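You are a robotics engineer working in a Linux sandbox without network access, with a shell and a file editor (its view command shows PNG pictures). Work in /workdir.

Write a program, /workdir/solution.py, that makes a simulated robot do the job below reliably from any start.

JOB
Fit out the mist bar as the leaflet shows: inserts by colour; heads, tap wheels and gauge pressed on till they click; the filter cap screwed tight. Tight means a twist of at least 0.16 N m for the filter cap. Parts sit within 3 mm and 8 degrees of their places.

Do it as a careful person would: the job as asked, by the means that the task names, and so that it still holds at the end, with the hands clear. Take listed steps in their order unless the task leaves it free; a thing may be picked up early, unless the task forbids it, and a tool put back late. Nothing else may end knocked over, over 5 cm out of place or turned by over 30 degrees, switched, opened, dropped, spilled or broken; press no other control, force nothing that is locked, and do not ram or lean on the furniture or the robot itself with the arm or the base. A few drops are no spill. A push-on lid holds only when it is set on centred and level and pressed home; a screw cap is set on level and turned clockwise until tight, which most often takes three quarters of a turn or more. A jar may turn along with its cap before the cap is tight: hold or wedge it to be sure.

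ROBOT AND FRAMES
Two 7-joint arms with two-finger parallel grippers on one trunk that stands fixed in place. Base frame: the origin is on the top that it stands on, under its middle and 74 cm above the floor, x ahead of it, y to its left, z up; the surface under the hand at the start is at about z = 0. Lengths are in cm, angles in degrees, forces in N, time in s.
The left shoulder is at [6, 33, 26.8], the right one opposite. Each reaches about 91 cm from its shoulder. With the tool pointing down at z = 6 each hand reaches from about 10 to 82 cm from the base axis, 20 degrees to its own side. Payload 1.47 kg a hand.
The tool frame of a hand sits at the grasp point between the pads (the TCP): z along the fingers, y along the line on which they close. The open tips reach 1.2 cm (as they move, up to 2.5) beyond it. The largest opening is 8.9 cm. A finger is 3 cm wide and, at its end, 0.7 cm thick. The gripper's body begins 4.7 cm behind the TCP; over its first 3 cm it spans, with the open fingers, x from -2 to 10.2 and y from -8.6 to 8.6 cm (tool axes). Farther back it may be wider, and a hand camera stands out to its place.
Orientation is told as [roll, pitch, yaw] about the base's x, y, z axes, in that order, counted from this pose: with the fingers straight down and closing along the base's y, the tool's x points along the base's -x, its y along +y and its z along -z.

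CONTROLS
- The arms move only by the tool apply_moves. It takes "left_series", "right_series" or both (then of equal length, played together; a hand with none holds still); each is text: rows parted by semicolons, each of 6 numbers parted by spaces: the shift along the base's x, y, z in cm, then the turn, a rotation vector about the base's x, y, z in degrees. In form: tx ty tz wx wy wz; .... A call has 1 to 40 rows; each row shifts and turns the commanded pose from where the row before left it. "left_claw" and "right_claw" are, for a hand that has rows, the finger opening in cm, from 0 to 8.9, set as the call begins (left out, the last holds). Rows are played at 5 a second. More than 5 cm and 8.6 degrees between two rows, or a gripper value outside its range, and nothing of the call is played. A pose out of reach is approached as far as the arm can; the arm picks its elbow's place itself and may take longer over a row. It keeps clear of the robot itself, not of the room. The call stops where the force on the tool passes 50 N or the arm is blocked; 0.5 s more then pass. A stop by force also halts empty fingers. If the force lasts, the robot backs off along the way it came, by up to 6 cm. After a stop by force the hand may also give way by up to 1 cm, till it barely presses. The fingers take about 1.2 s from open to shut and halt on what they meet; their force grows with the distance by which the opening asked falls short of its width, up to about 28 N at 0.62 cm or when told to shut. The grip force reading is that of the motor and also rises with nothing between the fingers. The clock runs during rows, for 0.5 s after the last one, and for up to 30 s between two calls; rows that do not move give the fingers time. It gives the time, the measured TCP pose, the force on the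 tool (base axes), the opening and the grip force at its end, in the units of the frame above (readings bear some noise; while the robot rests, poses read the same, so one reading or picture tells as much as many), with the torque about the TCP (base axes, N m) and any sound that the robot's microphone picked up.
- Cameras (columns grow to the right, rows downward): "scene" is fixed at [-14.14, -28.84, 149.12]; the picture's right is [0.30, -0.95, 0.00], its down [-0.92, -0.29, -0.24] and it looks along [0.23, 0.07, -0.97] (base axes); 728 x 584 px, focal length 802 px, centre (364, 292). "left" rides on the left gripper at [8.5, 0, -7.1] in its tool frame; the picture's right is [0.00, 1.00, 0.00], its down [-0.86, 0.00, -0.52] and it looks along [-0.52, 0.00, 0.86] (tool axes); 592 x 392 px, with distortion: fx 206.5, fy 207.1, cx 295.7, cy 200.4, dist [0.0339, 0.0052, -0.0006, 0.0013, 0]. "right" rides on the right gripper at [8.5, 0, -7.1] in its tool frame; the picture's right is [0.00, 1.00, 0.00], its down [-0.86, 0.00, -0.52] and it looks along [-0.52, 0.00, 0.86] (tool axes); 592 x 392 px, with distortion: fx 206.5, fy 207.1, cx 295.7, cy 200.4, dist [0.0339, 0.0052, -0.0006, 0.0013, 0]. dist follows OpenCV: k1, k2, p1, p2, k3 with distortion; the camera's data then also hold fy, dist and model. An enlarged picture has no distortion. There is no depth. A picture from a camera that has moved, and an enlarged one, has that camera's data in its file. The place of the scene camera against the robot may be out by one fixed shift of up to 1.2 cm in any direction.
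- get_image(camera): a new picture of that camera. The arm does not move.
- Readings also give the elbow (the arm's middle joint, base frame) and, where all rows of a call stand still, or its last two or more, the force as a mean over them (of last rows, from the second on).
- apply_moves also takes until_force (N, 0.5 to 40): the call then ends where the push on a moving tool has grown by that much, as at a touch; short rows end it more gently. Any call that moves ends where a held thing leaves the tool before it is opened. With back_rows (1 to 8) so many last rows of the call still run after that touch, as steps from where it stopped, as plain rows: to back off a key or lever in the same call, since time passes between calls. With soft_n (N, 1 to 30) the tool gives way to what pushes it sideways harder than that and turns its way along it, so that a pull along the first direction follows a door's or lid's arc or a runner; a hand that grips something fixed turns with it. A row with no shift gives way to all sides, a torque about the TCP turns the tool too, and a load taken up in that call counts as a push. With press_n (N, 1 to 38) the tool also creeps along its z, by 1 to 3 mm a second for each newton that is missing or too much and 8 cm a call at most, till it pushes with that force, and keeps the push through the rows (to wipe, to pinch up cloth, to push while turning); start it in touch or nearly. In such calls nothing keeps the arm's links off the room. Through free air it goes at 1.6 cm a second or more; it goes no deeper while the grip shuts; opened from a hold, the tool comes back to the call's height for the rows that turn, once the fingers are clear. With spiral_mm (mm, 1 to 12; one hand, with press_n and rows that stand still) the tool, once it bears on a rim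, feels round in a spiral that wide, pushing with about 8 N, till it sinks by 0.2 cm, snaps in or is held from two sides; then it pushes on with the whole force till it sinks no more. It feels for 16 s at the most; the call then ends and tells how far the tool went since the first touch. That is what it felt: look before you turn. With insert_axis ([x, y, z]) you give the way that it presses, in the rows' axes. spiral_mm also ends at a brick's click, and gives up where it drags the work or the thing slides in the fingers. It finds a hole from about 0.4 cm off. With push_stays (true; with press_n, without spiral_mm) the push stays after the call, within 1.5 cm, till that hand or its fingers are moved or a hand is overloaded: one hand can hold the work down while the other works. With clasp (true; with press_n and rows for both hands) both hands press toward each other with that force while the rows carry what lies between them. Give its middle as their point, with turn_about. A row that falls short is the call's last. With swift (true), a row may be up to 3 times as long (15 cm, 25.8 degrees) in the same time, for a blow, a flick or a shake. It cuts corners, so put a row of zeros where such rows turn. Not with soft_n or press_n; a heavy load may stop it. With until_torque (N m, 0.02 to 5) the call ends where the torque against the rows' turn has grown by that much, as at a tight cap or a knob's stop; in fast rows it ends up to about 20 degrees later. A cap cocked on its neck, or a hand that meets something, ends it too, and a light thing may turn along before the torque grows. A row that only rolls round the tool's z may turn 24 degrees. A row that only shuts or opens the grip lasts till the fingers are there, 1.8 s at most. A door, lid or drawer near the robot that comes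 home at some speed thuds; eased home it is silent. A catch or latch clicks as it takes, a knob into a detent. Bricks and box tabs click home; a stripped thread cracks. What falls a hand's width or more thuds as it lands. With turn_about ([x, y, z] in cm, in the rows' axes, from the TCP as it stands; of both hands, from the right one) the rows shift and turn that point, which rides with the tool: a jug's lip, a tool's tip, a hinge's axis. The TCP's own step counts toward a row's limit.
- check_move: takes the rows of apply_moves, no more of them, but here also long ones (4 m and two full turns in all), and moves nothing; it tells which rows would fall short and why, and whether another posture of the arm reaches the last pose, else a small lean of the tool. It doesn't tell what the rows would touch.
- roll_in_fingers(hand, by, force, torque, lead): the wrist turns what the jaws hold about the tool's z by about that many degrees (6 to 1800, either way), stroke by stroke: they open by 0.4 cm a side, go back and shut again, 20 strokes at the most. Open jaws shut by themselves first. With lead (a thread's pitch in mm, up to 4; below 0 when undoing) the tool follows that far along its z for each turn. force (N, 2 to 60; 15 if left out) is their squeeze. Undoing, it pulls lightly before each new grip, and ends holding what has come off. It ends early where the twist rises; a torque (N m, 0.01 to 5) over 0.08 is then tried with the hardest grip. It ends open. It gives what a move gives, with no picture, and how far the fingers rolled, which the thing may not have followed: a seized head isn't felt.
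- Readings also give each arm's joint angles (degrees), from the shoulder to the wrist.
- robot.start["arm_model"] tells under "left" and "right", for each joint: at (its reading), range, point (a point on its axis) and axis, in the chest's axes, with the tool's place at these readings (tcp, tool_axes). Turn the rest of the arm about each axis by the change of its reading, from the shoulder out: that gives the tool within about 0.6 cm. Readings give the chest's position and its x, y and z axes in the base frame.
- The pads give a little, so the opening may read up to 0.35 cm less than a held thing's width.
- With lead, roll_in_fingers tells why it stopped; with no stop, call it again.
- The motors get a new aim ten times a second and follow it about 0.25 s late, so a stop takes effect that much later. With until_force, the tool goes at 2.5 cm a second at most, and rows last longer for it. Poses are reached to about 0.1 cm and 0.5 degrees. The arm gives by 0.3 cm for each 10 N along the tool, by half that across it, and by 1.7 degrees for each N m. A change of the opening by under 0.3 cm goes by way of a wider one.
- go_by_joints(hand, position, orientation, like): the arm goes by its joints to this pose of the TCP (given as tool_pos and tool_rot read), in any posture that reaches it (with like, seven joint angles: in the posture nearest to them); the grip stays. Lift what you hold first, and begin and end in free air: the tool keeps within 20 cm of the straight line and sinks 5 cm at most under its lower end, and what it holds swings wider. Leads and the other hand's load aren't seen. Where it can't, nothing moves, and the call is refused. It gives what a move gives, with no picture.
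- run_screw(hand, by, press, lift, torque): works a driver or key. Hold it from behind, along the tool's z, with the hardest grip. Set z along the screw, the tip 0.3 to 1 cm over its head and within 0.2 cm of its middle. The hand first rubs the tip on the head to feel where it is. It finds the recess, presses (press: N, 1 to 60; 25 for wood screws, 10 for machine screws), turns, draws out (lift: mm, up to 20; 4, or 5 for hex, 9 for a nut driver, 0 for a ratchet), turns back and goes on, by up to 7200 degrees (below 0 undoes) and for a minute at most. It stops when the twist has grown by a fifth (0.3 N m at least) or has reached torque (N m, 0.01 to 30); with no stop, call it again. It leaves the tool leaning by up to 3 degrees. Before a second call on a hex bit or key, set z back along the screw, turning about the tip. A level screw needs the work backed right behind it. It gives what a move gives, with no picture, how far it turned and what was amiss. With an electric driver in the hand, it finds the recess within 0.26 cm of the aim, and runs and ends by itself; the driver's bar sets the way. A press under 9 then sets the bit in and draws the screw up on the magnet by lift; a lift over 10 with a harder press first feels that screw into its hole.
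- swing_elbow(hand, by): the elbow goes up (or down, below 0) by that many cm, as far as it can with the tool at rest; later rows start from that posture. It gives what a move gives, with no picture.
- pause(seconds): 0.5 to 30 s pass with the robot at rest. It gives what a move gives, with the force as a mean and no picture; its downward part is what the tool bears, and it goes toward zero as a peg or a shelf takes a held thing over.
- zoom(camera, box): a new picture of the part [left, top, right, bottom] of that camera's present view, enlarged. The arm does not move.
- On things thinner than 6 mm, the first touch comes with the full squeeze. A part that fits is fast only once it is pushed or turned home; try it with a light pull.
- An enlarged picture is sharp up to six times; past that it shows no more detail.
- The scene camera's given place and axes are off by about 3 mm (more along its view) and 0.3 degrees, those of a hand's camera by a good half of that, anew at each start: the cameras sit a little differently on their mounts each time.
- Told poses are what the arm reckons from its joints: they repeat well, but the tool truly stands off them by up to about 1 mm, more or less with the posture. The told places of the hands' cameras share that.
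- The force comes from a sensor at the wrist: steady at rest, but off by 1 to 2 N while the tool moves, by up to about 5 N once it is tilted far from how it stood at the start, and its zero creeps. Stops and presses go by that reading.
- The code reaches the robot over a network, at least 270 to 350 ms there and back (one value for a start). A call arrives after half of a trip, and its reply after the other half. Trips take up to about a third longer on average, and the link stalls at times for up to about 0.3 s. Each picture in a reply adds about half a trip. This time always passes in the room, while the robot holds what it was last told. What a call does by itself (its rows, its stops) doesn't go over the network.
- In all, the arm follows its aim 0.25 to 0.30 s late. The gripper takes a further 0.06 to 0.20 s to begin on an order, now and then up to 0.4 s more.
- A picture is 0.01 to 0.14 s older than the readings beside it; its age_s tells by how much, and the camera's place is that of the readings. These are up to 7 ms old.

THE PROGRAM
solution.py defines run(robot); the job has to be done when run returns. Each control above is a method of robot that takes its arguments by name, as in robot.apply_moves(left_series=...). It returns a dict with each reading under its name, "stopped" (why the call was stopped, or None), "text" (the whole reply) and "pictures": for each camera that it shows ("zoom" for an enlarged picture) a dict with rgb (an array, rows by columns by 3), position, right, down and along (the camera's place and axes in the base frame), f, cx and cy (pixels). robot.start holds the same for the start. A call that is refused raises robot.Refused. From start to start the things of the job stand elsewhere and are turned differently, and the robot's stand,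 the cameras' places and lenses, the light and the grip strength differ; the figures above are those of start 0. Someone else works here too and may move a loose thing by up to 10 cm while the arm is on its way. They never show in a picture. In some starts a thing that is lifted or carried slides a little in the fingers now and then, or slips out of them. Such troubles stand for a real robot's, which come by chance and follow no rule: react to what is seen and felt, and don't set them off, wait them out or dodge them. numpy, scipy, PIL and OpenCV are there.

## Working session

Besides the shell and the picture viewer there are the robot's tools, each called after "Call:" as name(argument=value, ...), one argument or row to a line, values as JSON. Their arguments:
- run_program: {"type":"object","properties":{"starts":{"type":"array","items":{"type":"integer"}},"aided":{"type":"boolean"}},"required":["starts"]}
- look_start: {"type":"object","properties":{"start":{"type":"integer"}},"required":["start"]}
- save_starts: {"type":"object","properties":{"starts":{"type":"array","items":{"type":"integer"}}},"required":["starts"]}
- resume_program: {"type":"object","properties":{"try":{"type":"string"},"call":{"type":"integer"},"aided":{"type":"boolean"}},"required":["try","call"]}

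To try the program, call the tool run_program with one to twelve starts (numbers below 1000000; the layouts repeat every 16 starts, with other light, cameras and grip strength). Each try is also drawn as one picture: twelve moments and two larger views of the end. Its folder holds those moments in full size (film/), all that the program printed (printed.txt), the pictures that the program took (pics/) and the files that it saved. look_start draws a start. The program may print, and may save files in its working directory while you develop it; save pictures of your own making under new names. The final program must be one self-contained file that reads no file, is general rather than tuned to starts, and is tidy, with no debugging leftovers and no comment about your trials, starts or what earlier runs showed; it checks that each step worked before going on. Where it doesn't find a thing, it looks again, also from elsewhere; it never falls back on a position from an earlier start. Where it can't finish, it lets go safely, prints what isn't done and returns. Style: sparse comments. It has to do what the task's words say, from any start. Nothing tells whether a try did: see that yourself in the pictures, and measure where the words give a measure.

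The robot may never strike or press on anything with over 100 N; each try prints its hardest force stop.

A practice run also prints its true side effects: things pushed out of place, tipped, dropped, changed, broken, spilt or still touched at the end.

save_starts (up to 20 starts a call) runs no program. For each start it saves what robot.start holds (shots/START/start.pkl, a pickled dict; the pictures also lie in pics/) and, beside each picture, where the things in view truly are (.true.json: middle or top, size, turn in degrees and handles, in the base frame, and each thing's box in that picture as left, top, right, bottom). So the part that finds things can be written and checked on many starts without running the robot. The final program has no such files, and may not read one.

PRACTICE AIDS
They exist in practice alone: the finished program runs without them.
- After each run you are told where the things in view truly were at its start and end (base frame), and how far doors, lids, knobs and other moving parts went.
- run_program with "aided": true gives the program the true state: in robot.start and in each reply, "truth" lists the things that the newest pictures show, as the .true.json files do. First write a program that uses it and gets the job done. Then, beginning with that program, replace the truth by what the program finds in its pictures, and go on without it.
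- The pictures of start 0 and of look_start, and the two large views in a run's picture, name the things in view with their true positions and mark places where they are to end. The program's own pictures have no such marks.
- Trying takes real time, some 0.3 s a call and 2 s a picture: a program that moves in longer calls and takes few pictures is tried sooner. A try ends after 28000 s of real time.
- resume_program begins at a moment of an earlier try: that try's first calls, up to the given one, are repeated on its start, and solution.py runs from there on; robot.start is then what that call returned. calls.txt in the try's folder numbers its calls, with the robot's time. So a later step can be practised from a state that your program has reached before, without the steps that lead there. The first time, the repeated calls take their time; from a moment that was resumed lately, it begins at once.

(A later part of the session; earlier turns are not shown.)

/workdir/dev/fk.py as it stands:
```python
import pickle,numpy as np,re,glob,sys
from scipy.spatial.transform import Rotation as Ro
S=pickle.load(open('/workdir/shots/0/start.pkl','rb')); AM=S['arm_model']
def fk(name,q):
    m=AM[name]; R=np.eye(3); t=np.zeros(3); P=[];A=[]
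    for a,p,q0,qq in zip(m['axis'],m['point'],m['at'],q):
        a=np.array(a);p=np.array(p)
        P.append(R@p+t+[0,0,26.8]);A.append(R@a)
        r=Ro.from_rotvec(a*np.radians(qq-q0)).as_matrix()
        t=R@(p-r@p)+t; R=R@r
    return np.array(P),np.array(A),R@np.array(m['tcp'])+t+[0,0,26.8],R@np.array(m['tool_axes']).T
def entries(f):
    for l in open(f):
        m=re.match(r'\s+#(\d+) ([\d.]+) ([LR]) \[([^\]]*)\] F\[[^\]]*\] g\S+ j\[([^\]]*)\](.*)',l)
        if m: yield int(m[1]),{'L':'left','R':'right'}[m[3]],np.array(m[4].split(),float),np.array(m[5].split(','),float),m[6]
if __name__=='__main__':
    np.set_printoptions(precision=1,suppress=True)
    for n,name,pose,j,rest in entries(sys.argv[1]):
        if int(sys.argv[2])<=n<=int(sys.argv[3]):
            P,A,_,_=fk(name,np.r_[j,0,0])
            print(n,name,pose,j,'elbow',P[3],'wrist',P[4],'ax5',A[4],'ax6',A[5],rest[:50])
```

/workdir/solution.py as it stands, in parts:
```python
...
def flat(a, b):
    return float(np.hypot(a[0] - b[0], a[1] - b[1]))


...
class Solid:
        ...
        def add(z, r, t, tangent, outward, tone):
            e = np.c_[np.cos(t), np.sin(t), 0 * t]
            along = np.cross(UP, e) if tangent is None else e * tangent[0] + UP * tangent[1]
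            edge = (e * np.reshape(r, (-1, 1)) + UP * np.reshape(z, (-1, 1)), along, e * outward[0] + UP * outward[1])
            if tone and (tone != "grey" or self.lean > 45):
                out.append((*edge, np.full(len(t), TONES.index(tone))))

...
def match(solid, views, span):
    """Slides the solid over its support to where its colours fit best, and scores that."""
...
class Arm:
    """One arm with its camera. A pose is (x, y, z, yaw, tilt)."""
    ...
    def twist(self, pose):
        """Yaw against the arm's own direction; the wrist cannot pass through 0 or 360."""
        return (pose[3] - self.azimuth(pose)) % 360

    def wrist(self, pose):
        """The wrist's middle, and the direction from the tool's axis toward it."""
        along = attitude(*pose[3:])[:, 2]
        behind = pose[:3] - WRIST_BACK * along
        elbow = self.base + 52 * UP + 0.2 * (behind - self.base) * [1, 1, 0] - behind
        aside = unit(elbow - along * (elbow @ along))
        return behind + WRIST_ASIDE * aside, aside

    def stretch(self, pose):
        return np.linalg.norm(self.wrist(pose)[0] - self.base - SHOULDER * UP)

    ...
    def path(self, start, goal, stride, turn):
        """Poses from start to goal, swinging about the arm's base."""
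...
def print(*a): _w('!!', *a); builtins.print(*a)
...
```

```bash
cd /workdir/runs/024_start91; grep -v ' check ' log.txt | sed -n '330,395p' | cut -c1-240; echo ...; grep -v ' check ' log.txt | sed -n '640,700p' | cut -c1-240
```

```text
  #267 478.0 R [41.50 9.25 10.64 270.20 -0.10] F[0.6, -0.6, 0.9] g2.09 j[33, 24, 19, 107, -10]  
  #268 479.9 R [41.50 9.26 10.64 270.20 -0.10] F[0.9, -0.5, 0.8] g0.00 j[33, 24, 19, 107, -10] {'right_claw': 0.0} 
  #269 483.0 R [41.52 9.25 8.46 270.20 -0.20] F[0.5, -0.6, 1.5] g0.00 j[33, 27, 18, 107, -11] {'until_force': 3} ['stopped in row 11 (right hand): the force on the tool changed by as much as was asked; the commanded pose now ']
press  R <blue y4.4> 3 -> 0.02
fit  R <blue y4.4> -> True
  #271 488.3 R [15.56 -17.24 15.45 159.30 0.40] F[0.8, -0.5, 0.7] g0.00 j[38, -67, 22, 173, 21]  
  #272 pic
locate <red [21.01 -19.21 0.59] l90.0 h-6 s1.00> 1 -> <red [21.01 -19.21 0.60] l90.0 h-6 s1.00>
  #274 494.4 R [17.65 -17.88 17.91 339.20 -30.20] F[0.6, -0.7, 0.9] g0.00 j[81, -60, 6, 171, -24]  
  #275 pic
  #277 498.4 R [24.62 -19.64 17.71 174.35 -29.90] F[0.6, -0.4, 0.6] g0.00 j[31, -22, -9, 147, 11]  
  #278 pic
locate <red [21.01 -19.21 0.60] l90.0 h-6 s1.00> 3 -> <red [20.99 -19.20 0.60] l90.0 h-6 s0.99>
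examine  R <red [21.04 -19.20 0.67] l90.0 h-6 s0.89> 174.42 False -> [<red [20.99 -19.20 0.60] l90.0 h-6 s0.99> [  ]]
  #280 506.3 R [19.07 -19.04 5.20 174.50 75.10] F[0.7, -0.5, 0.6] g2.79 j[163, 20, -39, 169, -48] {'right_claw': 2.8} 
  #281 pic
locate <red [20.99 -19.20 0.60] l90.0 h-6 s0.99> 4 -> <red [21.01 -19.20 0.60] l90.0 h-6 s0.99>
  #282 510.2 R [19.05 -19.02 3.21 174.01 74.80] F[0.7, -0.7, 0.4] g2.79 j[163, 28, -37, 167, -45] {'until_force': 4} ['stopped in row 8 (right hand): the force on the tool changed by as much as was asked; the commanded pose now l']
!! the fingers did not get down around the red insert
  #284 517.2 R [30.00 -54.04 31.95 225.00 0.00] F[0.8, -0.6, 0.7] g2.79 j[65, -85, -42, 123, -54]  
  #285 520.3 R [30.04 -54.06 31.88 224.80 -0.20] F[0.6, -0.6, 0.7] g2.79 j[-40, -31, -1, 131, 0] {'hand': 'right', 'position': [30.0, -54.04, 31.95], 'orientation': [-0.1, 0.0, -135.0], 'like': [-41, -31, 0, 131, 0, 80, -86]} 
  #287 523.5 R [15.58 -17.21 15.35 159.30 0.40] F[0.9, -0.5, 0.5] g2.79 j[-2, -95, 49, 168, 50]  
  #288 pic
locate <red [21.00 -19.23 0.58] l90.1 h-6 s1.00> 1 -> <red [21.00 -19.23 0.60] l90.0 h-6 s1.00>
  #290 528.2 R [29.97 -54.04 32.00 224.90 -0.40] F[0.6, -0.6, 0.3] g2.79 j[-41, -31, 0, 130, 0]  
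  #292 531.4 R [17.63 -17.84 17.94 339.65 -29.90] F[0.2, -0.5, 0.7] g2.79 j[42, -79, 45, 172, 16]  
  #293 pic
  #295 535.4 R [24.62 -19.68 17.87 174.15 -29.90] F[0.9, -0.4, 0.3] g2.79 j[-51, -51, 61, 143, 39]  
  #296 pic
locate <red [21.00 -19.23 0.60] l90.0 h-6 s1.00> 3 -> <red [20.99 -19.22 0.60] l90.0 h-6 s0.99>
examine  R <red [21.01 -19.20 0.60] l90.0 h-6 s0.99> 174.23 True -> [<red [20.99 -19.22 0.60] l90.0 h-6 s0.99> [  ]]
  #298 540.0 R [29.95 -54.03 31.94 225.20 0.20] F[0.7, -0.6, 0.3] g2.79 j[-61, -33, 15, 131, 8]  
  #308 551.5 R [19.14 -18.94 8.65 174.09 74.70] F[0.6, -0.8, 0.4] g2.79 j[121, 3, -2, 171, -54] {'right_claw': 2.800000070718217} ['right hand out of reach, approached as far as the arm can: row 21 (row 21: joint 7 at its end (1 is at the s
!! the right arm stopped on its way
  #310 557.9 R [21.87 -20.12 18.24 257.80 0.30] F[0.8, -0.5, 0.5] g2.79 j[92, -78, -42, 164, -41]  
  #311 pic
locate <head [23.01 -14.42 3.22] l0.5 h75 s0.77> 1 -> <head [23.03 -14.35 3.60] l0.0 h-83 s0.94>
examine  R <head [23.00 -14.35 3.57] l0.4 h-155 s0.77> 257.64 False -> [<head [23.03 -14.35 3.60] l0.0 h-83 s0.94> []]
  #313 563.3 R [29.99 -53.91 32.09 224.90 -0.30] F[0.5, -0.5, 0.7] g2.79 j[64, -84, -42, 123, -54]  
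  #314 566.5 R [30.04 -53.95 32.08 225.10 -0.20] F[0.9, -0.6, 0.7] g2.79 j[-41, -31, 0, 131, 0] {'hand': 'right', 'position': [29.99, -53.91, 32.09], 'orientation': [0.2, -0.3, -135.1], 'like': [-41, -31, 0, 131, 0, 80, -86]} 
  #316 569.9 R [22.99 -14.35 10.38 257.20 -0.30] F[0.9, -0.6, 0.5] g4.40 j[6, -45, 47, 167, 39] {'right_claw': 4.400004839603528} 
  #317 pic
locate <head [23.03 -14.35 3.60] l0.0 h-83 s0.94> 2 -> <head [23.03 -14.34 3.60] l0.0 h61 s0.91>
  #318 575.1 R [23.02 -14.26 5.01 257.90 0.30] F[0.7, -0.6, 0.7] g4.40 j[4, -30, 55, 170, 44] {'until_force': 4} 
  #319 577.1 R [23.02 -14.27 5.01 257.90 0.30] F[0.5, -0.8, 0.5] g2.75 j[4, -30, 55, 170, 44] {'right_claw': 0.0} 
pick  <head [23.03 -14.35 3.60] l0.0 h-83 s0.94> <red y8.8> [] -> <right [23.03 -14.34 5.00 257.62 0.00] gap4.4 fin0 e0 room3.62 held[0.00 0.00 1.40]>
  #321 580.6 R [37.04 -19.98 6.22 232.70 -0.10] F[0.7, -0.6, 0.3] g2.73 j[-30, -10, 55, 156, 16]  
  #322 pic
in_fingers <head [37.00 -20.04 4.81] l0.3 h124 s0.00> -> <head [36.98 -20.06 4.76] l0.4 h118 s0.78>
measure_held <head [-0.09 -0.00 1.46] l179.9 h-29 s0.78> tilt 0.1
  #323 584.0 R [37.09 -19.97 5.05 232.70 0.20] F[0.4, -0.6, 1.1] g2.73 j[-31, -7, 56, 156, 12] {'until_force': 2.5} ['stopped in row 10 (right hand): the force on the tool changed by as much as was asked; the commanded pose now ']
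  #324 586.3 R [37.09 -19.97 5.05 232.70 0.20] F[0.4, -0.7, 0.5] g4.16 j[-31, -7, 56, 156, 12] {'right_claw': 4.13} 
  #326 589.9 R [25.06 -27.90 19.30 227.68 -15.20] F[0.9, -0.6, 0.4] g4.16 j[-17, -53, 34, 157, 16]  
  #327 pic
locate <head [26.19 -26.60 3.38] l0.2 h15 s0.83> 1 -> <head [26.25 -26.54 3.60] l0.0 h34 s0.98>
examine  R <head [26.21 -26.57 3.52] l0.2 h-173 s0.70> 227.65 False -> [<head [26.25 -26.54 3.60] l0.0 h34 s0.98> []]
  #329 594.1 R [26.24 -26.57 10.29 227.80 -0.00] F[0.8, -0.6, 0.6] g4.36 j[-10, -52, 34, 174, 32] {'right_claw': 4.400018944482852} 
  #330 pic
locate <head [26.25 -26.54 3.60] l0.0 h34 s0.98> 2 -> <head [26.26 -26.54 3.60] l0.0 h38 s0.95>
  #331 599.1 R [26.28 -26.56 4.94 227.80 -0.10] F[0.4, -1.0, 0.6] g4.36 j[-1, -34, 28, 179, 28] {'until_force': 4} 
  #332 601.2 R [26.28 -26.56 4.94 227.80 -0.20] F[0.6, -0.7, 0.7] g2.79 j[-1, -34, 28, 179, 28] {'right_claw': 0.0} 
pick  <head [26.25 -26.54 3.60] l0.0 h34 s0.98> <red y8.8> [] -> <right [26.26 -26.54 5.00 227.69 0.00] gap4.4 fin0 e0 room4.48 held[0.00 0.00 1.40]>
  #334 604.7 R [41.46 -27.45 6.15 218.80 0.10] F[0.4, -0.9, 0.6] g2.79 j[-22, -3, 31, 152, 2]  
  #335 pic
in_fingers <head [41.47 -27.45 4.81] l0.2 h155 s0.00> -> <head [41.45 -27.47 4.77] l0.2 h142 s0.87>
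measure_held <head [-0.02 0.00 1.38] l179.9 h7 s0.87> tilt 0.1
...
  #528 992.6 L [39.38 23.94 11.76 89.90 -0.10] F[-0.1, 0.6, -0.6] g4.88 j[7, -14, 9, 151, 3] {'until_force': 6} 
  #529 995.7 L [39.34 23.94 9.16 89.90 0.30] F[0.0, 0.8, -0.1] g4.88 j[7, -10, 9, 153, 3] {'until_force': 3.5} ['stopped in row 10 (left hand): the force on the tool changed by as much as was asked; the commanded pose now l']
  #530 1063.6 L [39.35 23.90 8.78 9.60 -0.30] F[-0.2, 0.6, -0.5] g7.28 j[21, -9, -5, 153, -3] {'hand': 'left', 'by': 1440, 'force': 30, 'torque': 0.24, 'lead': 2} ['fingers rolled: 980.0', 'strokes: 6']
  #531 1065.0 L [39.35 23.90 8.77 9.60 -0.30] F[-0.1, 0.5, -0.6] g7.00 j[21, -9, -5, 153, -3] {'left_claw': 7.0} 
  #532 1066.5 L [39.26 23.90 8.19 9.60 0.10] F[0.0, 0.5, -0.3] g7.00 j[21, -8, -6, 154, -1] {'until_force': 5} 
  #533 1092.4 L [39.36 23.97 8.15 90.30 -0.10] F[0.1, 0.4, -0.4] g7.24 j[14, -8, 2, 153, 0] {'hand': 'left', 'by': 1440, 'force': 30, 'torque': 0.24, 'lead': 2} ['fingers rolled: 84.0', 'strokes: 3', 'stopped: the twist at the wrist rose to
  #534 1093.7 L [39.34 24.02 12.43 90.30 -0.10] F[-0.2, 0.5, -0.5] g7.24 j[14, -15, 2, 151, 0]  
  #535 1096.4 L [39.35 24.01 12.42 90.30 -0.20] F[-0.2, 0.5, -0.3] g0.00 j[14, -15, 2, 151, 0] {'left_claw': 0.0} 
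  #536 1099.5 L [39.35 23.94 10.31 90.30 -0.10] F[-0.6, 0.6, 0.5] g0.00 j[14, -12, 2, 152, 0] {'until_force': 4} ['stopped in row 11 (left hand): the force on the tool changed by as much as was asked; the commanded pose now l']
press  L <cap y19.2> 4 -> 0.07
fit  L <cap y19.2> -> True
  #538 1103.6 L [29.97 54.05 31.99 135.10 0.30] F[0.1, 0.4, -0.3] g0.00 j[-14, -34, -21, 130, -11]  
  #540 1106.6 R [26.70 -19.66 15.29 354.50 0.20] F[0.1, -0.5, 0.1] g3.72 j[0, -49, 32, 164, 27]  
  #541 pic
locate <red [21.00 -19.21 0.59] l90.0 h-6 s0.96> 1 -> <red [21.00 -19.21 0.60] l90.0 h-6 s0.97>
  #543 1109.6 R [17.74 -17.91 17.85 339.10 -30.20] F[0.2, -0.8, 0.2] g3.72 j[35, -88, 53, 172, 26]  
  #544 pic
  #546 1114.4 R [24.45 -19.61 17.85 174.35 -30.10] F[0.1, -0.6, -0.1] g3.72 j[-58, -63, 64, 142, 44]  
  #547 pic
locate <red [21.00 -19.21 0.60] l90.0 h-6 s0.97> 3 -> <red [21.00 -19.22 0.60] l90.0 h-6 s0.97>
examine  R <red [20.99 -19.22 0.60] l90.0 h-6 s0.99> -5.74 True -> [<red [21.00 -19.22 0.60] l90.0 h-6 s0.97> [  ]]
  #549 1118.8 R [29.98 -54.11 32.03 224.80 0.30] F[0.3, -0.3, 0.1] g3.72 j[-74, -35, 24, 130, 14]  
  #551 1122.4 R [22.94 -19.35 5.15 354.67 75.00] F[0.1, -0.3, -0.1] g2.79 j[-20, 41, 35, 126, 6] {'right_claw': 2.800000070718217} 
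  #552 pic
locate <red [21.00 -19.22 0.60] l90.0 h-6 s0.97> 4 -> <red [20.99 -19.23 0.60] l90.0 h-6 s0.98>
  #553 1125.9 R [22.93 -19.37 4.12 354.08 74.70] F[0.4, -0.5, 0.2] g2.79 j[-20, 42, 34, 126, 5] {'until_force': 4} ['stopped in row 6 (right hand): the force on the tool changed by as much as was asked; the commanded pose now l']
!! the fingers did not get down around the red insert
  #555 1130.5 R [30.00 -54.05 31.97 225.00 0.20] F[-0.3, -0.6, 0.0] g2.79 j[-75, -36, 24, 130, 14]  
  #557 1133.6 R [26.72 -19.73 15.25 354.20 0.10] F[-0.1, -0.5, 0.3] g2.79 j[0, -49, 33, 164, 27]  
  #558 pic
locate <red [21.00 -19.23 0.61] l90.0 h-6 s0.98> 1 -> <red [21.00 -19.23 0.60] l90.0 h-6 s0.97>
  #560 1136.6 R [17.76 -17.85 17.88 339.10 -30.30] F[-0.3, -0.5, 0.3] g2.79 j[35, -86, 52, 171, 25]  
  #561 pic
  #563 1140.6 R [24.55 -19.67 17.88 174.05 -29.80] F[0.0, -0.4, 0.2] g2.79 j[-60, -66, 64, 142, 45]  
  #564 pic
locate <red [21.00 -19.23 0.60] l90.0 h-6 s0.97> 3 -> <red [20.99 -19.22 0.60] l90.0 h-6 s0.98>
examine  R <red [20.99 -19.23 0.60] l90.0 h-6 s0.98> -5.84 True -> [<red [20.99 -19.22 0.60] l90.0 h-6 s0.98> [  ]]
  #566 1144.9 R [29.88 -54.03 32.05 225.30 -0.10] F[0.0, -0.4, 0.2] g2.79 j[-76, -36, 25, 130, 14]  
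  #568 1148.4 R [22.70 -19.34 5.17 354.20 60.00] F[0.3, -0.3, 0.4] g2.79 j[-24, 26, 40, 137, 7] {'right_claw': 2.8000001000106614} 
  #569 pic
locate <red [20.99 -19.22 0.60] l90.0 h-6 s0.98> 4 -> <red [20.98 -19.22 0.60] l90.0 h-6 s0.98>
  #570 1152.3 R [22.70 -19.43 2.72 354.10 59.90] F[0.2, -0.4, 0.1] g2.79 j[-22, 31, 38, 137, 5] {'until_force': 4} 
  #571 1154.4 R [22.70 -19.44 2.72 354.10 59.90] F[0.2, -0.3, 0.2] g1.21 j[-22, 31, 38, 137, 5] {'right_claw': 0.0} 
pick  <red [20.99 -19.22 0.60] l90.0 h-6 s0.98> <red y8.8> [  ] -> <right [22.64 -19.39 2.72 -5.89 60.00] gap2.8 fin-30 e0 room5.49 held[-1.00 0.00 2.50]>
  #573 1160.1 R [29.32 -21.64 5.32 321.70 -29.80] F[-0.1, -0.7, 0.3] g1.21 j[-90, 28, 129, 170, -73]  
  #574 pic
in_fingers <red [30.97 -22.95 3.58] l0.3 h3 s0.00> -> <red [30.89 -23.05 3.59] l0.3 h2 s0.94>
measure_held <red [-0.97 -0.13 2.55] l150.0 h-180 s0.94> tilt -30.0
  #575 1163.5 R [29.41 -21.64 4.03 321.70 -30.20] F[0.4, -0.8, 1.3] g1.21 j[-88, 23, 126, 170, -76] {'until_force': 2.5} ['stopped in row 10 (right hand): the force on the tool changed by as much as was asked; the commanded pose now ']
  #576 1165.8 R [29.40 -21.63 4.02 321.75 -30.20] F[0.0, -0.5, 0.5] g2.55 j[-88, 23, 126, 170, -76] {'right_claw': 2.61} 
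  #578 1170.7 R [29.90 -53.99 31.99 225.20 0.40] F[0.1, -0.3, 0.1] g2.55 j[-138, 64, 134, 127, -42]  
  #579 1174.5 R [29.85 -54.03 31.99 225.20 0.60] F[0.1, -0.3, 0.0] g2.55 j[-40, -32, -2, 131, 0] {'hand': 'right', 'position': [29.9, -53.99, 31.99], 'orientation': [0.1, 0.4, -134.8], 'like': [-41, -31, 0, 131, 0, 80, -86]} 
  #581 1177.2 R [27.47 -27.65 16.98 231.60 -0.50] F[0.1, -0.4, 0.2] g2.55 j[-15, -57, 28, 165, 24]  
  #582 pic
locate <red [30.90 -23.01 1.91] l0.1 h-151 s0.75> 1 -> <red [30.95 -22.96 2.40] l0.0 h-62 s0.95>
examine  R <red [31.00 -23.05 2.31] l0.3 h-177 s1.00> 231.70 False -> [<red [30.95 -22.96 2.40] l0.0 h-62 s0.95> []]
  #584 1181.0 R [30.95 -22.90 8.00 232.10 0.20] F[0.1, -0.6, 0.3] g2.75 j[-16, -32, 45, 166, 34] {'right_claw': 2.8000036536985076} 
  #585 pic
locate <red [30.95 -22.96 2.40] l0.0 h-62 s0.95> 2 -> <red [30.96 -22.95 2.40] l0.0 h-89 s0.98>
  #586 1185.0 R [31.00 -22.98 5.31 231.60 0.10] F[0.1, -0.5, 0.1] g2.75 j[-18, -24, 48, 167, 34] {'until_force': 4} 
  #587 1186.8 R [31.00 -22.99 5.32 231.60 0.10] F[0.0, -0.5, 0.3] g1.21 j[-18, -24, 48, 167, 34] {'right_claw': 0.0} 
```

```bash
cd /workdir/dev; cat > /tmp/k/t3.py <<'EOF'
import sys,os; sys.path.insert(0,'/workdir/dev')
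from fk import *
os.chdir('/tmp'); exec(open('/workdir/solution.py').read())
np.set_printoptions(precision=1,suppress=True,linewidth=200)
class R: start=S
A={n:Arm(R,n) for n in ('left','right')}
def feats(a,p):
    global WRIST_BACK
    out=[]
    for WRIST_BACK in (27.7,24.7):
        w,s=a.wrist(p); out+=[flat(w-7.6*s,a.base),a.stretch(p)]
    return np.array(out)
ok=[];bad=[]
for f in sorted(glob.glob('/workdir/runs/02[124]*/log.txt')+glob.glob('/workdir/runs/019*/log.txt')):
    for n,name,pose,j,rest in entries(f):
        ok.append(np.r_[feats(A[name],pose),pose[2],A[name].twist(pose),pose[4],flat(pose,A[name].base)])
    for l in open(f):
        m=re.match(r'\s+#\d+ check ([LR]) \[(.*)\]\] (.*)',l)
        if m:
            p=np.array(m[2].split('[')[-1].split(),float); a=A['left' if m[1]=='L' else 'right']
            bad.append((np.r_[feats(a,p),p[2],a.twist(p),p[4],flat(p,a.base)],m[3][:130],f[14:25]))
ok=np.array(ok); print(len(ok))
def show(M):
    seen=set()
    for r in M:
        k=tuple((r/[1,1,1,1,5,20,5,1]).round())
        if k not in seen: seen.add(k); print(r)
        if len(seen)>14: break
print('smallest behind 24.7'); show(ok[np.argsort(ok[:,2])])
print('largest stretch'); show(ok[np.argsort(-ok[:,3])])
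print('refused',len(bad)); seen=set()
for r,t,f in bad:
    k=tuple((r/[2,2,2,2,5,30,5,3]).round())
    if k not in seen: seen.add(k); print(f,r,t[:110])
EOF
python3 /tmp/k/t3.py
```

```text
11095
smallest behind 24.7
[ 18.1  22.1  17.4  19.2  17.4 193.4 -14.7  11.2]
[ 18.2  22.1  17.4  19.2  17.3 180.2 -14.9  11.1]
[ 19.5  16.8  17.7  15.4   6.5 131.8  70.4  19. ]
[ 19.5  17.9  17.7  16.8   2.9 131.6  69.7  19. ]
[ 18.3  21.7  17.7  19.   17.3 118.3 -14.5  14. ]
[ 18.5  21.5  17.7  18.7  16.6 145.6 -15.2  12. ]
[ 18.3  21.   17.8  18.3  16.6 114.1 -14.9  14.2]
[ 18.5  21.4  17.8  18.6  16.6 142.3 -14.9  12.3]
[ 18.5  23.1  17.8  20.2  18.3 207.4 -15.   11.9]
[ 18.6  22.2  17.8  19.3  17.2 197.1 -15.1  11.6]
[ 18.5  21.9  17.9  19.1  17.2 229.9 -14.7  13.2]
[ 18.6  23.   17.9  20.1  18.2 213.7 -15.3  12.1]
[ 18.5  22.   17.9  19.2  17.3 230.3 -15.2  13. ]
[ 18.8  15.   17.9  14.6   7.7 224.1  65.   25. ]
[ 18.7  21.7  18.   18.9  16.7 146.  -14.9  12.4]
largest stretch
[ 71.9  64.6  72.3  64.8   5.3 210.1   9.8  75.9]
[ 68.2  63.1  67.1  61.4  14.5 143.6 -25.2  58.3]
[ 67.7  60.6  68.6  61.3   6.3 210.6  19.3  75.5]
[ 66.8  62.7  66.   61.1  19.6 241.8 -24.8  60.5]
[ 66.7  63.2  65.2  61.1  18.7 193.9 -30.   53.2]
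[ 67.9  62.6  66.8  61.   14.4 222.4 -25.   58.8]
[ 64.2  61.8  64.1  60.7  25.4 266.2  19.8  64.1]
[ 67.4  62.3  66.3  60.6  14.6 143.5 -24.9  57.7]
[ 57.9  62.3  57.9  60.6  36.  330.2   0.   57.9]
[ 67.3  62.2  66.3  60.6  14.7 221.8 -24.8  58.2]
[ 67.4  62.1  66.4  60.6  14.6 131.1 -25.   59.1]
[ 66.2  62.7  64.7  60.5  18.8 187.9 -30.   52.4]
[ 66.1  62.7  64.7  60.5  18.7 166.6 -29.8  52.7]
[ 67.4  60.9  67.4  60.4  10.7 217.1  -0.   67.4]
[ 67.2  61.9  66.2  60.4  14.7 130.9 -25.2  58.9]
refused 319
019_start32 [ 19.   16.1  18.1  16.    3.9 224.6  65.   25. ] l short: row 19 (row 19: the arm would meet the robot's body; short by 1.4 cm and 0.0 degrees; another posture
019_start32 [ 37.6  31.1  36.4  29.6   3.5 208.3 -25.   26.9] l short: row 3, 4, 5, 6, 7, 8, 9, 10, 11 (row 3: the arm would meet the robot's body; short by 0.3 cm and 10.0
019_start40 [ 22.3  16.3  21.   14.4   3.7 165.4 -25.   10.8] l short: row 6, 7 (row 6: the arm would meet the robot's body; short by 4.0 cm and 0.0 degrees; another postur
019_start40 [ 21.9  15.9  20.7  14.    3.7 202.6 -25.   10.7] l short: row 7, 8 (row 7: the arm would meet the robot's body; short by 4.0 cm and 0.0 degrees; another postur
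019_start40 [ 23.9  17.9  22.4  15.9   3.6 153.1 -30.   10.7] l short: row 7, 8 (row 7: the arm would meet the robot's body; short by 3.5 cm and 0.0 degrees; another postur
019_start40 [ 23.2  17.3  21.8  15.3   3.6 214.9 -30.   10.5] l short: row 7, 8 (row 7: the arm would meet the robot's body; short by 4.0 cm and 0.0 degrees; another postur
019_start40 [ 20.7  14.8  19.5  12.9   3.7 140.2 -25.   10.3] l short: row 7, 8 (row 7: the arm would meet the robot's body; short by 3.9 cm and 0.0 degrees; another postur
019_start40 [ 38.2  31.8  37.   30.2   3.9 179.9 -25.   26.5] l short: row 1, 2 (row 1: the arm would meet the robot's body; short by 4.0 cm and 0.0 degrees; another postur
019_start46 [ 22.2  16.   21.   14.2   3.1 177.3 -25.   10.5]  short: row 2, 3 (row 2: the arm would meet the robot's body; short by 4.8 cm and 0.0 degrees; another posture
019_start46 [ 35.6  29.   34.4  27.5   3.1 149.8 -25.   25. ]  short: row 1, 2 (row 1: the arm would meet the robot's body; short by 2.5 cm and 0.0 degrees; another posture
021_start52 [ 31.9  40.9  31.9  38.5  32.  266.2   0.   31.9] l short: row 9, 10 (row 9: joint 6, 7 at its end (1 is at the shoulder); short by 5.0 cm and 9.0 degrees; anot
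021_start55 [ 19.6  18.2  17.8  17.1   3.  131.5  70.5  19. ]  short: row 17, 18, 19 (row 17: the arm would meet the robot's body; short by 1.7 cm and 6.0 degrees; another 
021_start55 [ 23.4  18.   22.8  17.9   3.1 118.4  45.   25.2]  short: row 2, 3, 4, 5, 6, 7 (row 2: the arm would meet the robot's body; short by 1.7 cm and 0.0 degrees; ano
021_start61 [ 60.5  53.5  60.5  53.1   7.1 214.2   0.   60.5] l short: row 8, 9, 10, 11 (row 8: the arm is stretched; short by 2.8 cm and 3.0 degrees; another posture of th
021_start62 [ 24.4  18.3  22.9  16.4   3.1 180.  -30.   10.6]  short: row 2, 3 (row 2: the arm would meet the robot's body; short by 4.8 cm and 0.0 degrees; another posture
021_start62 [ 32.3  28.8  33.6  28.9  18.5  24.8 -30.   44.4] l short: row 4, 5, 6, 7, 8, 9, 10 (row 4: joint 6, 7 at its end (1 is at the shoulder); short by 0.4 cm and 11
022_start76 [34.5 32.3 34.5 30.8 17.1 80.3  0.  34.5]  short: row 3, 4 (row 3: the arm would meet the other arm; short by 0.9 cm and 2.0 degrees; no clear posture r
022_start76 [37.2 34.6 37.2 33.2 17.1 52.2  0.  37.2]  short: row 3, 4 (row 3: the arm would meet the other arm; short by 1.4 cm and 4.0 degrees; no clear posture r
022_start76 [ 31.5  29.9  31.5  28.2  17.1 110.9   0.   31.5]  short: row 3, 4 (row 3: the arm would meet the other arm; short by 0.6 cm and 0.0 degrees; no clear posture r
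022_start76 [36.3 38.1 36.2 36.1 24.  74.2  7.  35.2]  short: row 2 (row 2: the arm would meet the other arm; short by 2.7 cm and 3.0 degrees; no clear posture reac
022_start76 [35.7 38.  35.7 36.  24.7 64.5  0.  35.7]  short: row 1, 2 (row 1: the arm would meet the other arm; short by 1.9 cm and 4.0 degrees; no clear posture r
022_start76 [33.4 36.4 33.4 34.3 24.7 93.8  0.  33.4]  short: row 1, 2 (row 1: the arm would meet the other arm; short by 1.9 cm and 4.0 degrees; no clear posture r
022_start76 [41.  42.  40.7 40.  24.  47.1  7.  38.6]  short: row 2 (row 2: the arm would meet the other arm; short by 4.2 cm and 13.0 degrees; no clear posture rea
022_start76 [ 30.8  33.8  30.8  31.7  24.  104.1   7.   31.4]  short: row 2 (row 2: the arm would meet the other arm; short by 4.0 cm and 10.0 degrees; no clear posture rea
022_start76 [ 31.3  29.5  31.3  27.8  16.7 110.9   0.   31.3]  short: row 2, 3 (row 2: the arm would meet the other arm; short by 2.2 cm and 11.0 degrees; no clear posture 
022_start76 [ 29.   27.7  29.   25.9  16.7 144.4   0.   29. ]  short: row 3, 4, 5 (row 3: the arm would meet the other arm; short by 2.8 cm and 16.0 degrees; no clear postu
022_start78 [ 37.8  31.4  36.3  29.7   3.1 150.  -30.   25.1]  short: row 1, 2 (row 1: the arm would meet the robot's body; short by 2.5 cm and 0.0 degrees; another posture
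024_start91 [ 19.5  15.9  17.9  15.1   2.7 128.   60.   19.3] l short: row 18 (row 18: joint 7 at its end (1 is at the shoulder); short by 0.8 cm and 0.0 degrees; another p
024_start91 [ 24.   23.5  22.   22.1   2.3 119.9  75.   19.3] l short: row 12 (row 12: the arm would meet the robot's body; short by 1.1 cm and 11.0 degrees; another postur
024_start92 [ 45.4  38.6  45.4  38.1   7.1 133.2   0.   45.4]  short: row 2 (row 2: the arm would meet the other arm; short by 0.7 cm and 0.0 degrees; another posture of th
024_start94 [ 24.6  18.5  23.1  16.6   3.1 180.  -30.   10.8]  short: row 2, 3 (row 2: the arm would meet the robot's body; short by 4.5 cm and 0.0 degrees; another posture
```

```bash
cd /workdir/runs/024_start92; python3 -c "
from PIL import Image
a=Image.open('film/06_324s.png'); b=Image.open('film/08_626s.png'); print(a.size)
m=Image.new('RGB',(a.width*2,a.height)); m.paste(a,(0,0)); m.paste(b,(a.width,0)); m.save('/tmp/m.png')"
```

```text
(640, 400)
```

View /tmp/m.png

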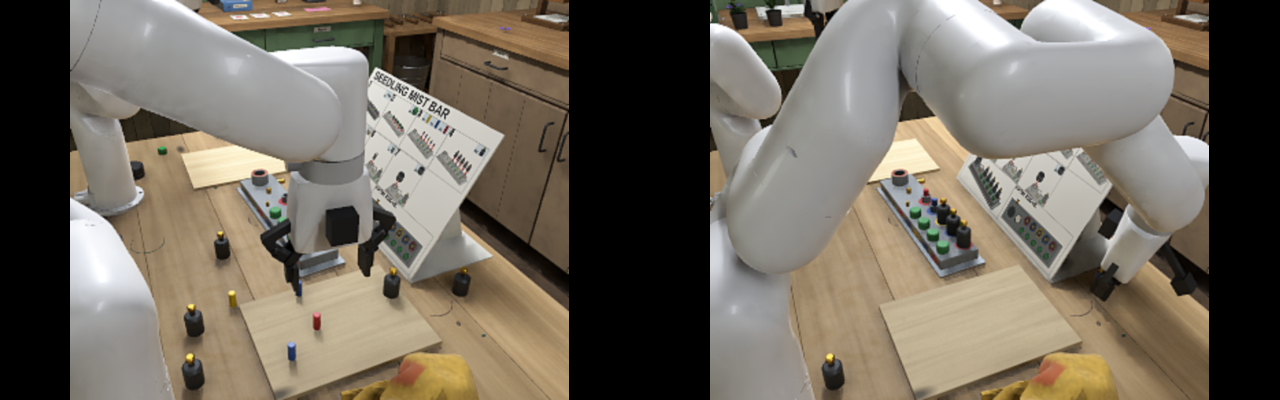

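```bash
cd /workdir/runs/024_start94; grep -v ' check ' log.txt | sed -n '412,500p' | cut -c1-250; grep -n -B12 -A14 "!!" ../022_start67/log.txt | grep -v ' check ' | cut -c1-230 | head -60
```

```text
  #336 625.1 R [43.91 -9.86 7.86 274.40 0.00] F[-1.7, -1.2, 3.1] g2.72 j[26, 9, 5, 133, -1] {'until_force': 7} 
  #337 627.7 R [43.90 -9.89 7.03 274.40 0.10] F[-0.7, -0.8, 1.0] g2.72 j[26, 10, 5, 134, -2] {'until_force': 17} ['heard: snap', 'stopped in row 8 (right hand): the force on the tool changed by as much as was asked; the commanded pose now l']
  #338 629.8 R [43.90 -9.88 7.03 274.40 0.10] F[-0.1, -0.3, 0.2] g3.65 j[26, 10, 5, 134, -2] {'right_claw': 3.62} 
fit  R <head y0.0> -> True
  #340 633.2 R [48.46 -36.79 16.24 183.40 0.00] F[-0.4, 0.1, 0.2] g3.65 j[7, -4, -12, 132, -1]  
  #341 pic
locate <head [54.25 -36.33 1.37] l89.9 h3 s0.88> 1 -> <head [54.25 -36.33 1.40] l90.0 h3 s0.91>
  #343 638.0 R [50.85 -37.32 18.66 18.15 -30.30] F[0.2, 0.3, -0.1] g3.65 j[0, -14, -6, 149, 33]  
  #344 pic
  #346 641.9 R [56.42 -36.27 18.98 183.48 -24.80] F[-0.7, -0.8, 0.0] g3.65 j[5, 30, -10, 81, 1]  
  #347 pic
locate <head [54.25 -36.33 1.40] l90.0 h3 s0.91> 3 -> <head [54.26 -36.33 1.40] l90.0 h3 s0.90>
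examine  R <head [54.23 -36.36 1.49] l89.9 h3 s0.70> 183.44 False -> [<head [54.26 -36.33 1.40] l90.0 h3 s0.90> [  ]]
  #349 645.8 R [52.54 -36.42 6.76 183.20 20.00] F[0.2, 0.0, -0.1] g3.36 j[4, 9, -5, 146, 22] {'right_claw': 3.3} 
  #350 pic
locate <head [54.26 -36.33 1.40] l90.0 h3 s0.90> 4 -> <head [54.26 -36.34 1.40] l90.0 h3 s0.89>
  #351 650.1 R [52.66 -36.45 3.77 183.17 20.10] F[-0.2, 0.7, 1.3] g3.33 j[-2, 14, 2, 144, 29] {'until_force': 4} ['stopped in row 9 (right hand): the force on the tool changed by as much as was asked; the commanded pose now l']
  #352 651.2 R [52.66 -36.46 3.86 183.10 20.00] F[0.0, 0.1, -0.2] g3.36 j[-2, 14, 2, 144, 29]  
  #353 653.1 R [52.68 -36.46 3.89 183.10 20.10] F[0.1, -0.1, 0.1] g2.79 j[-2, 14, 2, 144, 29] {'right_claw': 0.0} 
pick  <head [54.26 -36.33 1.40] l90.0 h3 s0.90> <head y4.4> [  ] -> <right [52.62 -36.43 3.57 183.15 20.00] gap3.3 fin20 e0 room-0.15 held[0.80 0.00 2.60]>
  #355 656.5 R [42.88 -33.41 5.94 179.23 19.80] F[0.0, -0.2, 0.0] g2.79 j[4, -5, -6, 166, -6]  
  #356 pic
in_fingers <head [44.45 -33.43 3.44] l90.2 h-1 s0.00> -> <head [44.47 -33.43 3.41] l90.2 h-1 s0.81>
measure_held <head [0.64 0.00 2.92] l70.0 h-0 s0.81> tilt 20.0
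  #357 660.1 R [42.81 -31.93 4.05 180.63 19.70] F[4.8, 22.3, -11.7] g2.72 j[0, 0, -1, 165, -9] {'until_force': 2.5} ['stopped in row 11 (right hand): the force on the tool changed by as much as was asked; the commanded pose now ']
  #358 662.4 R [42.90 -33.45 4.57 179.10 20.00] F[0.0, 0.1, -0.1] g4.12 j[-1, -1, -2, 166, -9] {'right_claw': 4.12} 
  #360 665.0 R [38.76 -30.54 16.28 167.00 0.10] F[-0.1, -0.2, 0.1] g4.12 j[4, -23, 0, 151, 0]  
  #361 pic
locate <head [44.40 -31.90 1.52] l90.3 h1 s1.00> 1 -> <head [44.31 -31.81 2.30] l90.0 h-93 s0.23>
!! the head is not where it should be
  #363 670.1 R [44.43 -39.40 24.00 270.09 7.10] F[-0.1, 0.0, -0.2] g4.12 j[18, -17, -29, 130, -1]  
  #364 pic
glance  [44.40 -31.90 1.52] -> None
  #366 674.4 R [38.59 -32.86 16.94 170.90 -0.20] F[-0.2, -0.3, 0.0] g4.12 j[2, -24, -2, 150, -1]  
  #367 pic
locate <head [44.34 -33.67 2.17] l89.7 h-2 s0.91> 1 -> <head [44.36 -33.67 2.30] l90.0 h-2 s0.94>
  #369 679.0 R [40.84 -32.53 19.51 343.70 -30.00] F[-0.2, -0.1, 0.1] g4.12 j[23, -43, -22, 166, -47]  
  #370 pic
  #372 683.0 R [47.99 -33.85 19.61 178.10 -30.20] F[-0.7, -0.7, -0.2] g4.12 j[5, 18, -8, 99, 2]  
  #373 pic
locate <head [44.36 -33.67 2.30] l90.0 h-2 s0.94> 3 -> <head [44.34 -33.68 2.30] l90.0 h-2 s0.96>
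examine  R <head [44.32 -33.69 2.19] l89.7 h-2 s0.92> 171.27 False -> [<head [44.34 -33.68 2.30] l90.0 h-2 s0.96> [  ]]
  #375 686.9 R [44.69 -33.73 7.77 171.55 -29.60] F[-0.3, -0.5, -0.1] g4.71 j[5, 20, -8, 116, 5] {'right_claw': 4.789981898895212} 
  #376 pic
locate <head [44.34 -33.68 2.30] l90.0 h-2 s0.96> 4 -> <head [44.33 -33.69 2.30] l90.0 h-2 s0.96>
  #377 691.5 R [44.66 -33.70 4.33 171.00 -30.10] F[-0.2, -0.4, -0.2] g4.71 j[4, 25, -8, 117, 6] {'until_force': 4} 
  #378 693.6 R [44.67 -33.71 4.35 171.00 -30.10] F[-0.1, -0.8, 0.3] g2.72 j[4, 25, -8, 117, 6] {'right_claw': 0.0} 
pick  <head [44.34 -33.68 2.30] l90.0 h-2 s0.96> <head y4.4> [  ] -> <right [44.67 -33.74 4.30 171.19 -30.00] gap4.8 fin60 e0 room1.14 held[0.70 0.00 1.90]>
  #380 696.9 R [43.42 -34.36 13.78 198.79 34.90] F[-0.4, -0.6, -1.2] g0.00 j[28, -28, -36, 171, 14]  ['stopped in row 9 (right hand): the held thing left the tool; the commanded pose is now the measured one']
!! the right arm stopped on its way
!! the head is not where it should be
  #382 699.3 R [30.10 -53.95 32.06 225.30 0.20] F[0.0, 0.0, 0.0] g0.00 j[3, -39, -32, 130, -19]  
  #384 701.6 R [43.40 -41.78 23.97 269.89 6.70] F[-0.1, 0.0, 0.0] g0.00 j[27, -20, -39, 131, -7]  
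  #385 pic
glance  [43.42 -34.36 13.78] -> None
  #387 705.3 R [49.84 -37.43 16.85 330.80 0.20] F[-0.2, 0.0, 0.2] g0.00 j[38, -2, -44, 129, -2]  
  #388 pic
locate <head [44.71 -34.62 2.19] l89.8 h173 s0.88> 1 -> <head [44.70 -34.61 2.30] l90.0 h173 s0.92>
  #390 709.7 R [48.26 -35.07 19.53 172.90 -30.30] F[-0.4, -0.4, -0.4] g0.00 j[31, 23, -41, 98, 12]  
  #391 pic
  #393 713.7 R [41.38 -33.24 19.55 337.25 -30.00] F[-0.2, -0.2, 0.1] g0.00 j[45, -48, -39, 162, -64]  
  #394 pic
locate <head [44.70 -34.61 2.30] l90.0 h173 s0.92> 3 -> <head [44.70 -34.61 2.30] l90.0 h173 s0.95>
examine  R <head [44.71 -34.63 2.04] l89.9 h173 s0.90> 345.64 False -> [<head [44.70 -34.61 2.30] l90.0 h173 s0.95> [  ]]
  #396 717.2 R [44.41 -34.60 7.71 345.70 -29.90] F[0.0, -0.2, 0.4] g4.71 j[57, -9, -70, 155, -104] {'right_claw': 4.789981898896462} 
  #397 pic
locate <head [44.70 -34.61 2.30] l90.0 h173 s0.95> 4 -> <head [44.70 -34.61 2.30] l90.0 h173 s0.96>
  #398 721.6 R [44.36 -34.47 4.34 345.55 -30.10] F[0.0, 0.1, 0.1] g4.71 j[90, -18, -102, 154, -117] {'until_force': 4} 
  #399 723.7 R [44.36 -34.46 4.38 345.55 -30.10] F[-0.4, 0.4, 1.7] g2.79 j[90, -18, -102, 154, -117] {'right_claw': 0.0} 
pick  <head [44.70 -34.61 2.30] l90.0 h173 s0.95> <head y4.4> [  ] -> <right [44.36 -34.53 4.30 345.56 -30.00] gap4.8 fin60 e0 room4.45 held[0.70 0.00 1.90]>
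  #401 728.9 R [42.64 -34.54 5.06 209.21 60.20] F[1.0, 1.0, -1.3] g2.75 j[66, -73, -114, 172, 4]  
  #402 pic
in_fingers <head [44.46 -33.52 4.71] l0.2 h-165 s0.00> -> <head [44.33 -33.50 4.54] l0.2 h-167 s0.62>
measure_held <head [0.54 -0.09 1.98] l120.0 h-0 s0.62> tilt -30.0
  #403 732.5 R [42.78 -34.61 4.13 209.22 59.90] F[1.1, 0.9, -0.2] g2.75 j[68, -74, -116, 171, 4] {'until_force': 2.5} ['stopped in row 10 (right hand): the force on the tool changed by as much as was asked; the commanded pose now ']
  #404 734.8 R [42.78 -34.61 4.13 209.22 60.00] F[1.0, 1.1, -1.1] g4.16 j[68, -74, -116, 171, 4] {'right_claw': 4.15} 
  #406 739.1 R [29.99 -53.98 31.99 225.20 0.10] F[-0.4, 0.2, -0.1] g4.16 j[-1, -37, -30, 130, -17]  
  #408 741.5 R [41.47 -38.51 18.38 239.20 -0.20] F[-0.5, -0.2, -0.3] g4.16 j[14, -20, -22, 143, -9]  
  #409 pic
locate <head [44.52 -33.63 3.33] l0.1 h14 s0.80> 1 -> <head [44.54 -33.59 3.60] l0.0 h-138 s0.95>
examine  R <head [44.46 -33.56 3.60] l0.3 h-44 s1.00> 239.18 False -> [<head [44.54 -33.59 3.60] l0.0 h-138 s0.95> []]
  #411 746.0 R [44.61 -33.64 10.38 239.10 0.20] F[-0.3, 0.1, -0.1] g4.35 j[18, -4, -20, 144, -2] {'right_claw': 4.4000022573090325} 
  #412 pic
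locate <head [44.54 -33.59 3.60] l0.0 h-138 s0.95> 2 -> <head [44.53 -33.59 3.60] l0.0 h68 s0.97>
  #413 751.0 R [44.53 -33.58 4.97 239.10 -0.30] F[-0.2, 0.0, -0.2] g4.35 j[18, 4, -19, 146, 2] {'until_force': 4} 
  #414 753.0 R [44.53 -33.59 4.97 239.10 -0.30] F[-0.3, 0.0, -0.1] g2.75 j[18, 4, -19, 146, 2] {'right_claw': 0.0} 
pick  <head [44.54 -33.59 3.60] l0.0 h-138 s0.95> <head y4.4> [] -> <right [44.53 -33.59 5.00 239.14 0.00] gap4.4 fin0 e0 room4.56 held[0.00 0.00 1.40]>
  #416 756.5 R [43.58 -5.34 12.01 274.50 0.30] F[-0.1, 0.0, -0.2] g2.75 j[36, 8, 1, 127, 0]  
  #417 pic
58-  #67 109.2 L [37.11 -8.87 6.04 90.00 0.00] F[0.2, 0.2, 0.1] g2.36 j[18, 29, 37, 115, -25] {'until_force': 17} ['heard: snap', 'stopped in row 6 (left hand): the force on the tool changed by as much as was asked; the commanded 
59-  #68 111.5 L [37.11 -8.87 6.04 90.00 0.10] F[0.2, 0.0, -0.6] g3.29 j[18, 29, 37, 115, -25] {'left_claw': 3.26} 
60-fit  L <wheel y-8.8> -> True
61-  #70 117.4 L [54.36 21.19 15.93 247.50 -0.20] F[0.2, -0.1, -0.3] g3.29 j[-19, 12, 35, 117, -8]  
62-  #71 pic
63-locate <wheel [56.83 26.35 1.00] l0.2 h87 s0.93> 1 -> <wheel [56.83 26.33 0.86] l0.0 h170 s0.91>
64-hollowness None
65-hollowness 0.02
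66-examine  L <wheel [56.67 26.34 1.01] l0.1 h143 s0.87> 262.50 False -> [<wheel [56.83 26.33 0.86] l0.0 h170 s0.91> []]
67-  #73 122.4 L [56.84 26.28 5.64 262.30 0.20] F[0.3, -0.3, -0.5] g3.95 j[-21, 26, 30, 118, -20] {'left_claw': 4.000000488049951} 
68-  #74 pic
69-locate <wheel [56.83 26.33 0.86] l0.0 h170 s0.91> 2 -> <wheel [56.85 26.33 0.86] l0.0 h168 s0.52>
70:!! the wheel is not where it should be
71-  #76 128.4 L [56.94 33.78 24.17 90.09 7.10] F[0.1, 0.0, -0.4] g3.95 j[-61, 15, 63, 106, -7]  
72-  #77 pic
73-glance  [56.85 26.33 0.86] -> None
74-  #79 135.5 L [17.48 28.26 16.69 123.55 -14.90] F[0.0, -0.1, -0.5] g3.95 j[-15, -84, 41, 168, 27]  
75-  #80 pic
76-locate <wheel [18.24 26.92 0.96] l0.1 h-66 s0.99> 1 -> <wheel [18.21 26.95 0.86] l0.0 h-88 s1.00>
77-hollowness None
78-hollowness 0.02
79-examine  L <wheel [18.21 26.90 0.94] l0.1 h-105 s0.92> 108.41 False -> [<wheel [18.21 26.95 0.86] l0.0 h-88 s1.00> []]
80-  #82 141.9 L [30.07 53.97 32.10 134.90 -0.40] F[0.0, -0.1, -0.1] g3.95 j[-55, -32, 11, 130, 5]  
81-  #84 145.9 L [18.06 27.07 5.70 108.50 -25.00] F[-0.1, 0.1, -0.2] g3.95 j[16, -37, 36, 177, 11] {'left_claw': 4.0000001597518455} 
82-  #85 pic
83-locate <wheel [18.21 26.95 0.86] l0.0 h-88 s1.00> 2 -> <wheel [18.21 26.92 0.86] l0.0 h-99 s0.96>
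84-  #86 150.6 L [18.29 27.07 3.18 108.50 -24.90] F[-0.1, -0.2, -0.3] g3.95 j[16, -28, 35, 177, 6] {'until_force': 4} 
--
451-  #367 720.4 R [27.85 -35.39 3.75 90.47 19.90] F[0.1, 0.1, 1.4] g4.35 j[-18, -26, 31, 178, -14]  
452-  #368 722.5 R [27.85 -35.38 3.79 90.57 19.90] F[-0.9, -0.2, 3.5] g2.68 j[-18, -26, 31, 178, -14] {'right_claw': 0.0} 
453-pick  <head [27.89 -39.33 1.40] l90.0 h-90 s0.82> <head y8.8> [  ] -> <right [27.87 -35.45 3.06 90.34 20.00] gap4.4 fin20 e-1 room0.43 held[3.10 0.00 2.90]>
454-  #370 727.5 R [28.62 -27.28 5.82 125.60 20.00] F[-0.4, 0.1, 1.1] g2.68 j[6, -33, 29, 179, -10]  
455-  #371 pic
456-in_fingers <head [30.94 -30.52 3.44] l90.0 h-54 s0.00> -> <head [30.94 -30.52 3.44] l90.0 h-54 s0.00>
457-measure_held <head [2.93 0.00 3.60] l70.0 h0 s0.00> tilt 20.0
458-  #372 729.8 R [28.64 -27.27 5.83 125.60 20.00] F[-0.5, 0.3, 1.7] g0.00 j[6, -33, 29, 179, -10] {'until_force': 2.5} ['stopped in row 1 (right hand): the held thing left the tool; the commanded pose is now the measured one']
459-  #373 732.1 R [28.64 -27.27 5.83 125.60 20.00] F[-0.5, 0.2, 1.7] g1.41 j[6, -33, 29, 179, -10] {'right_claw': 1.4} 
460-  #375 736.3 R [26.53 -27.03 18.28 139.60 0.20] F[-0.1, 0.8, 0.6] g1.41 j[17, -55, -1, 166, -1]  
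461-  #376 pic
462-locate <head [30.96 -30.51 3.45] l90.0 h-54 s1.00> 1 -> <head [30.81 -30.33 2.30] l90.0 h142 s0.24>
463:!! the head is not where it should be
464-  #378 744.0 R [31.21 -37.75 23.91 270.10 6.80] F[-0.4, 0.7, 0.5] g1.41 j[44, -65, -43, 149, -32]  
465-  #379 pic
466-glance  [30.96 -30.51 3.45] -> None
467-  #381 748.6 R [29.97 -54.01 32.05 224.70 0.10] F[-0.5, 0.5, 1.1] g1.41 j[30, -54, -44, 128, -35]  
468-  #382 751.1 R [30.00 -54.05 32.02 224.90 -0.10] F[-0.4, 0.3, 1.0] g1.41 j[-41, -32, 0, 131, 0] {'hand': 'right', 'position': [29.97, -54.01, 32.05], 'orientation': [0.3, 0.1, -135.3], 'like': [-41, -31, 0, 131, 0, 80, -86]} 
469-  #384 753.5 R [24.99 -30.15 16.85 155.80 0.10] F[-0.1, 0.9, 0.7] g1.41 j[-32, -74, 36, 168, 34]  
470-  #385 pic
471-locate <head [30.26 -32.26 2.11] l89.6 h-38 s0.89> 1 -> <head [30.29 -32.28 2.30] l90.0 h-38 s0.92>
472-  #387 757.7 R [30.00 -54.03 32.07 225.30 0.00] F[-0.2, 0.3, 1.0] g1.41 j[-40, -31, -1, 130, 0]  
473-  #389 760.2 R [28.21 -29.10 19.41 307.15 -30.10] F[-0.2, 0.0, 2.1] g1.41 j[8, -67, 31, 171, -1]  
474-  #390 pic
475-  #392 764.3 R [33.14 -34.74 19.56 141.90 -29.80] F[0.2, 1.0, 0.0] g1.41 j[-70, -22, 51, 135, 24]  
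476-  #393 pic
477-locate <head [30.29 -32.28 2.30] l90.0 h-38 s0.92> 3 -> <head [30.29 -32.27 2.30] l90.0 h-38 s0.96>
```

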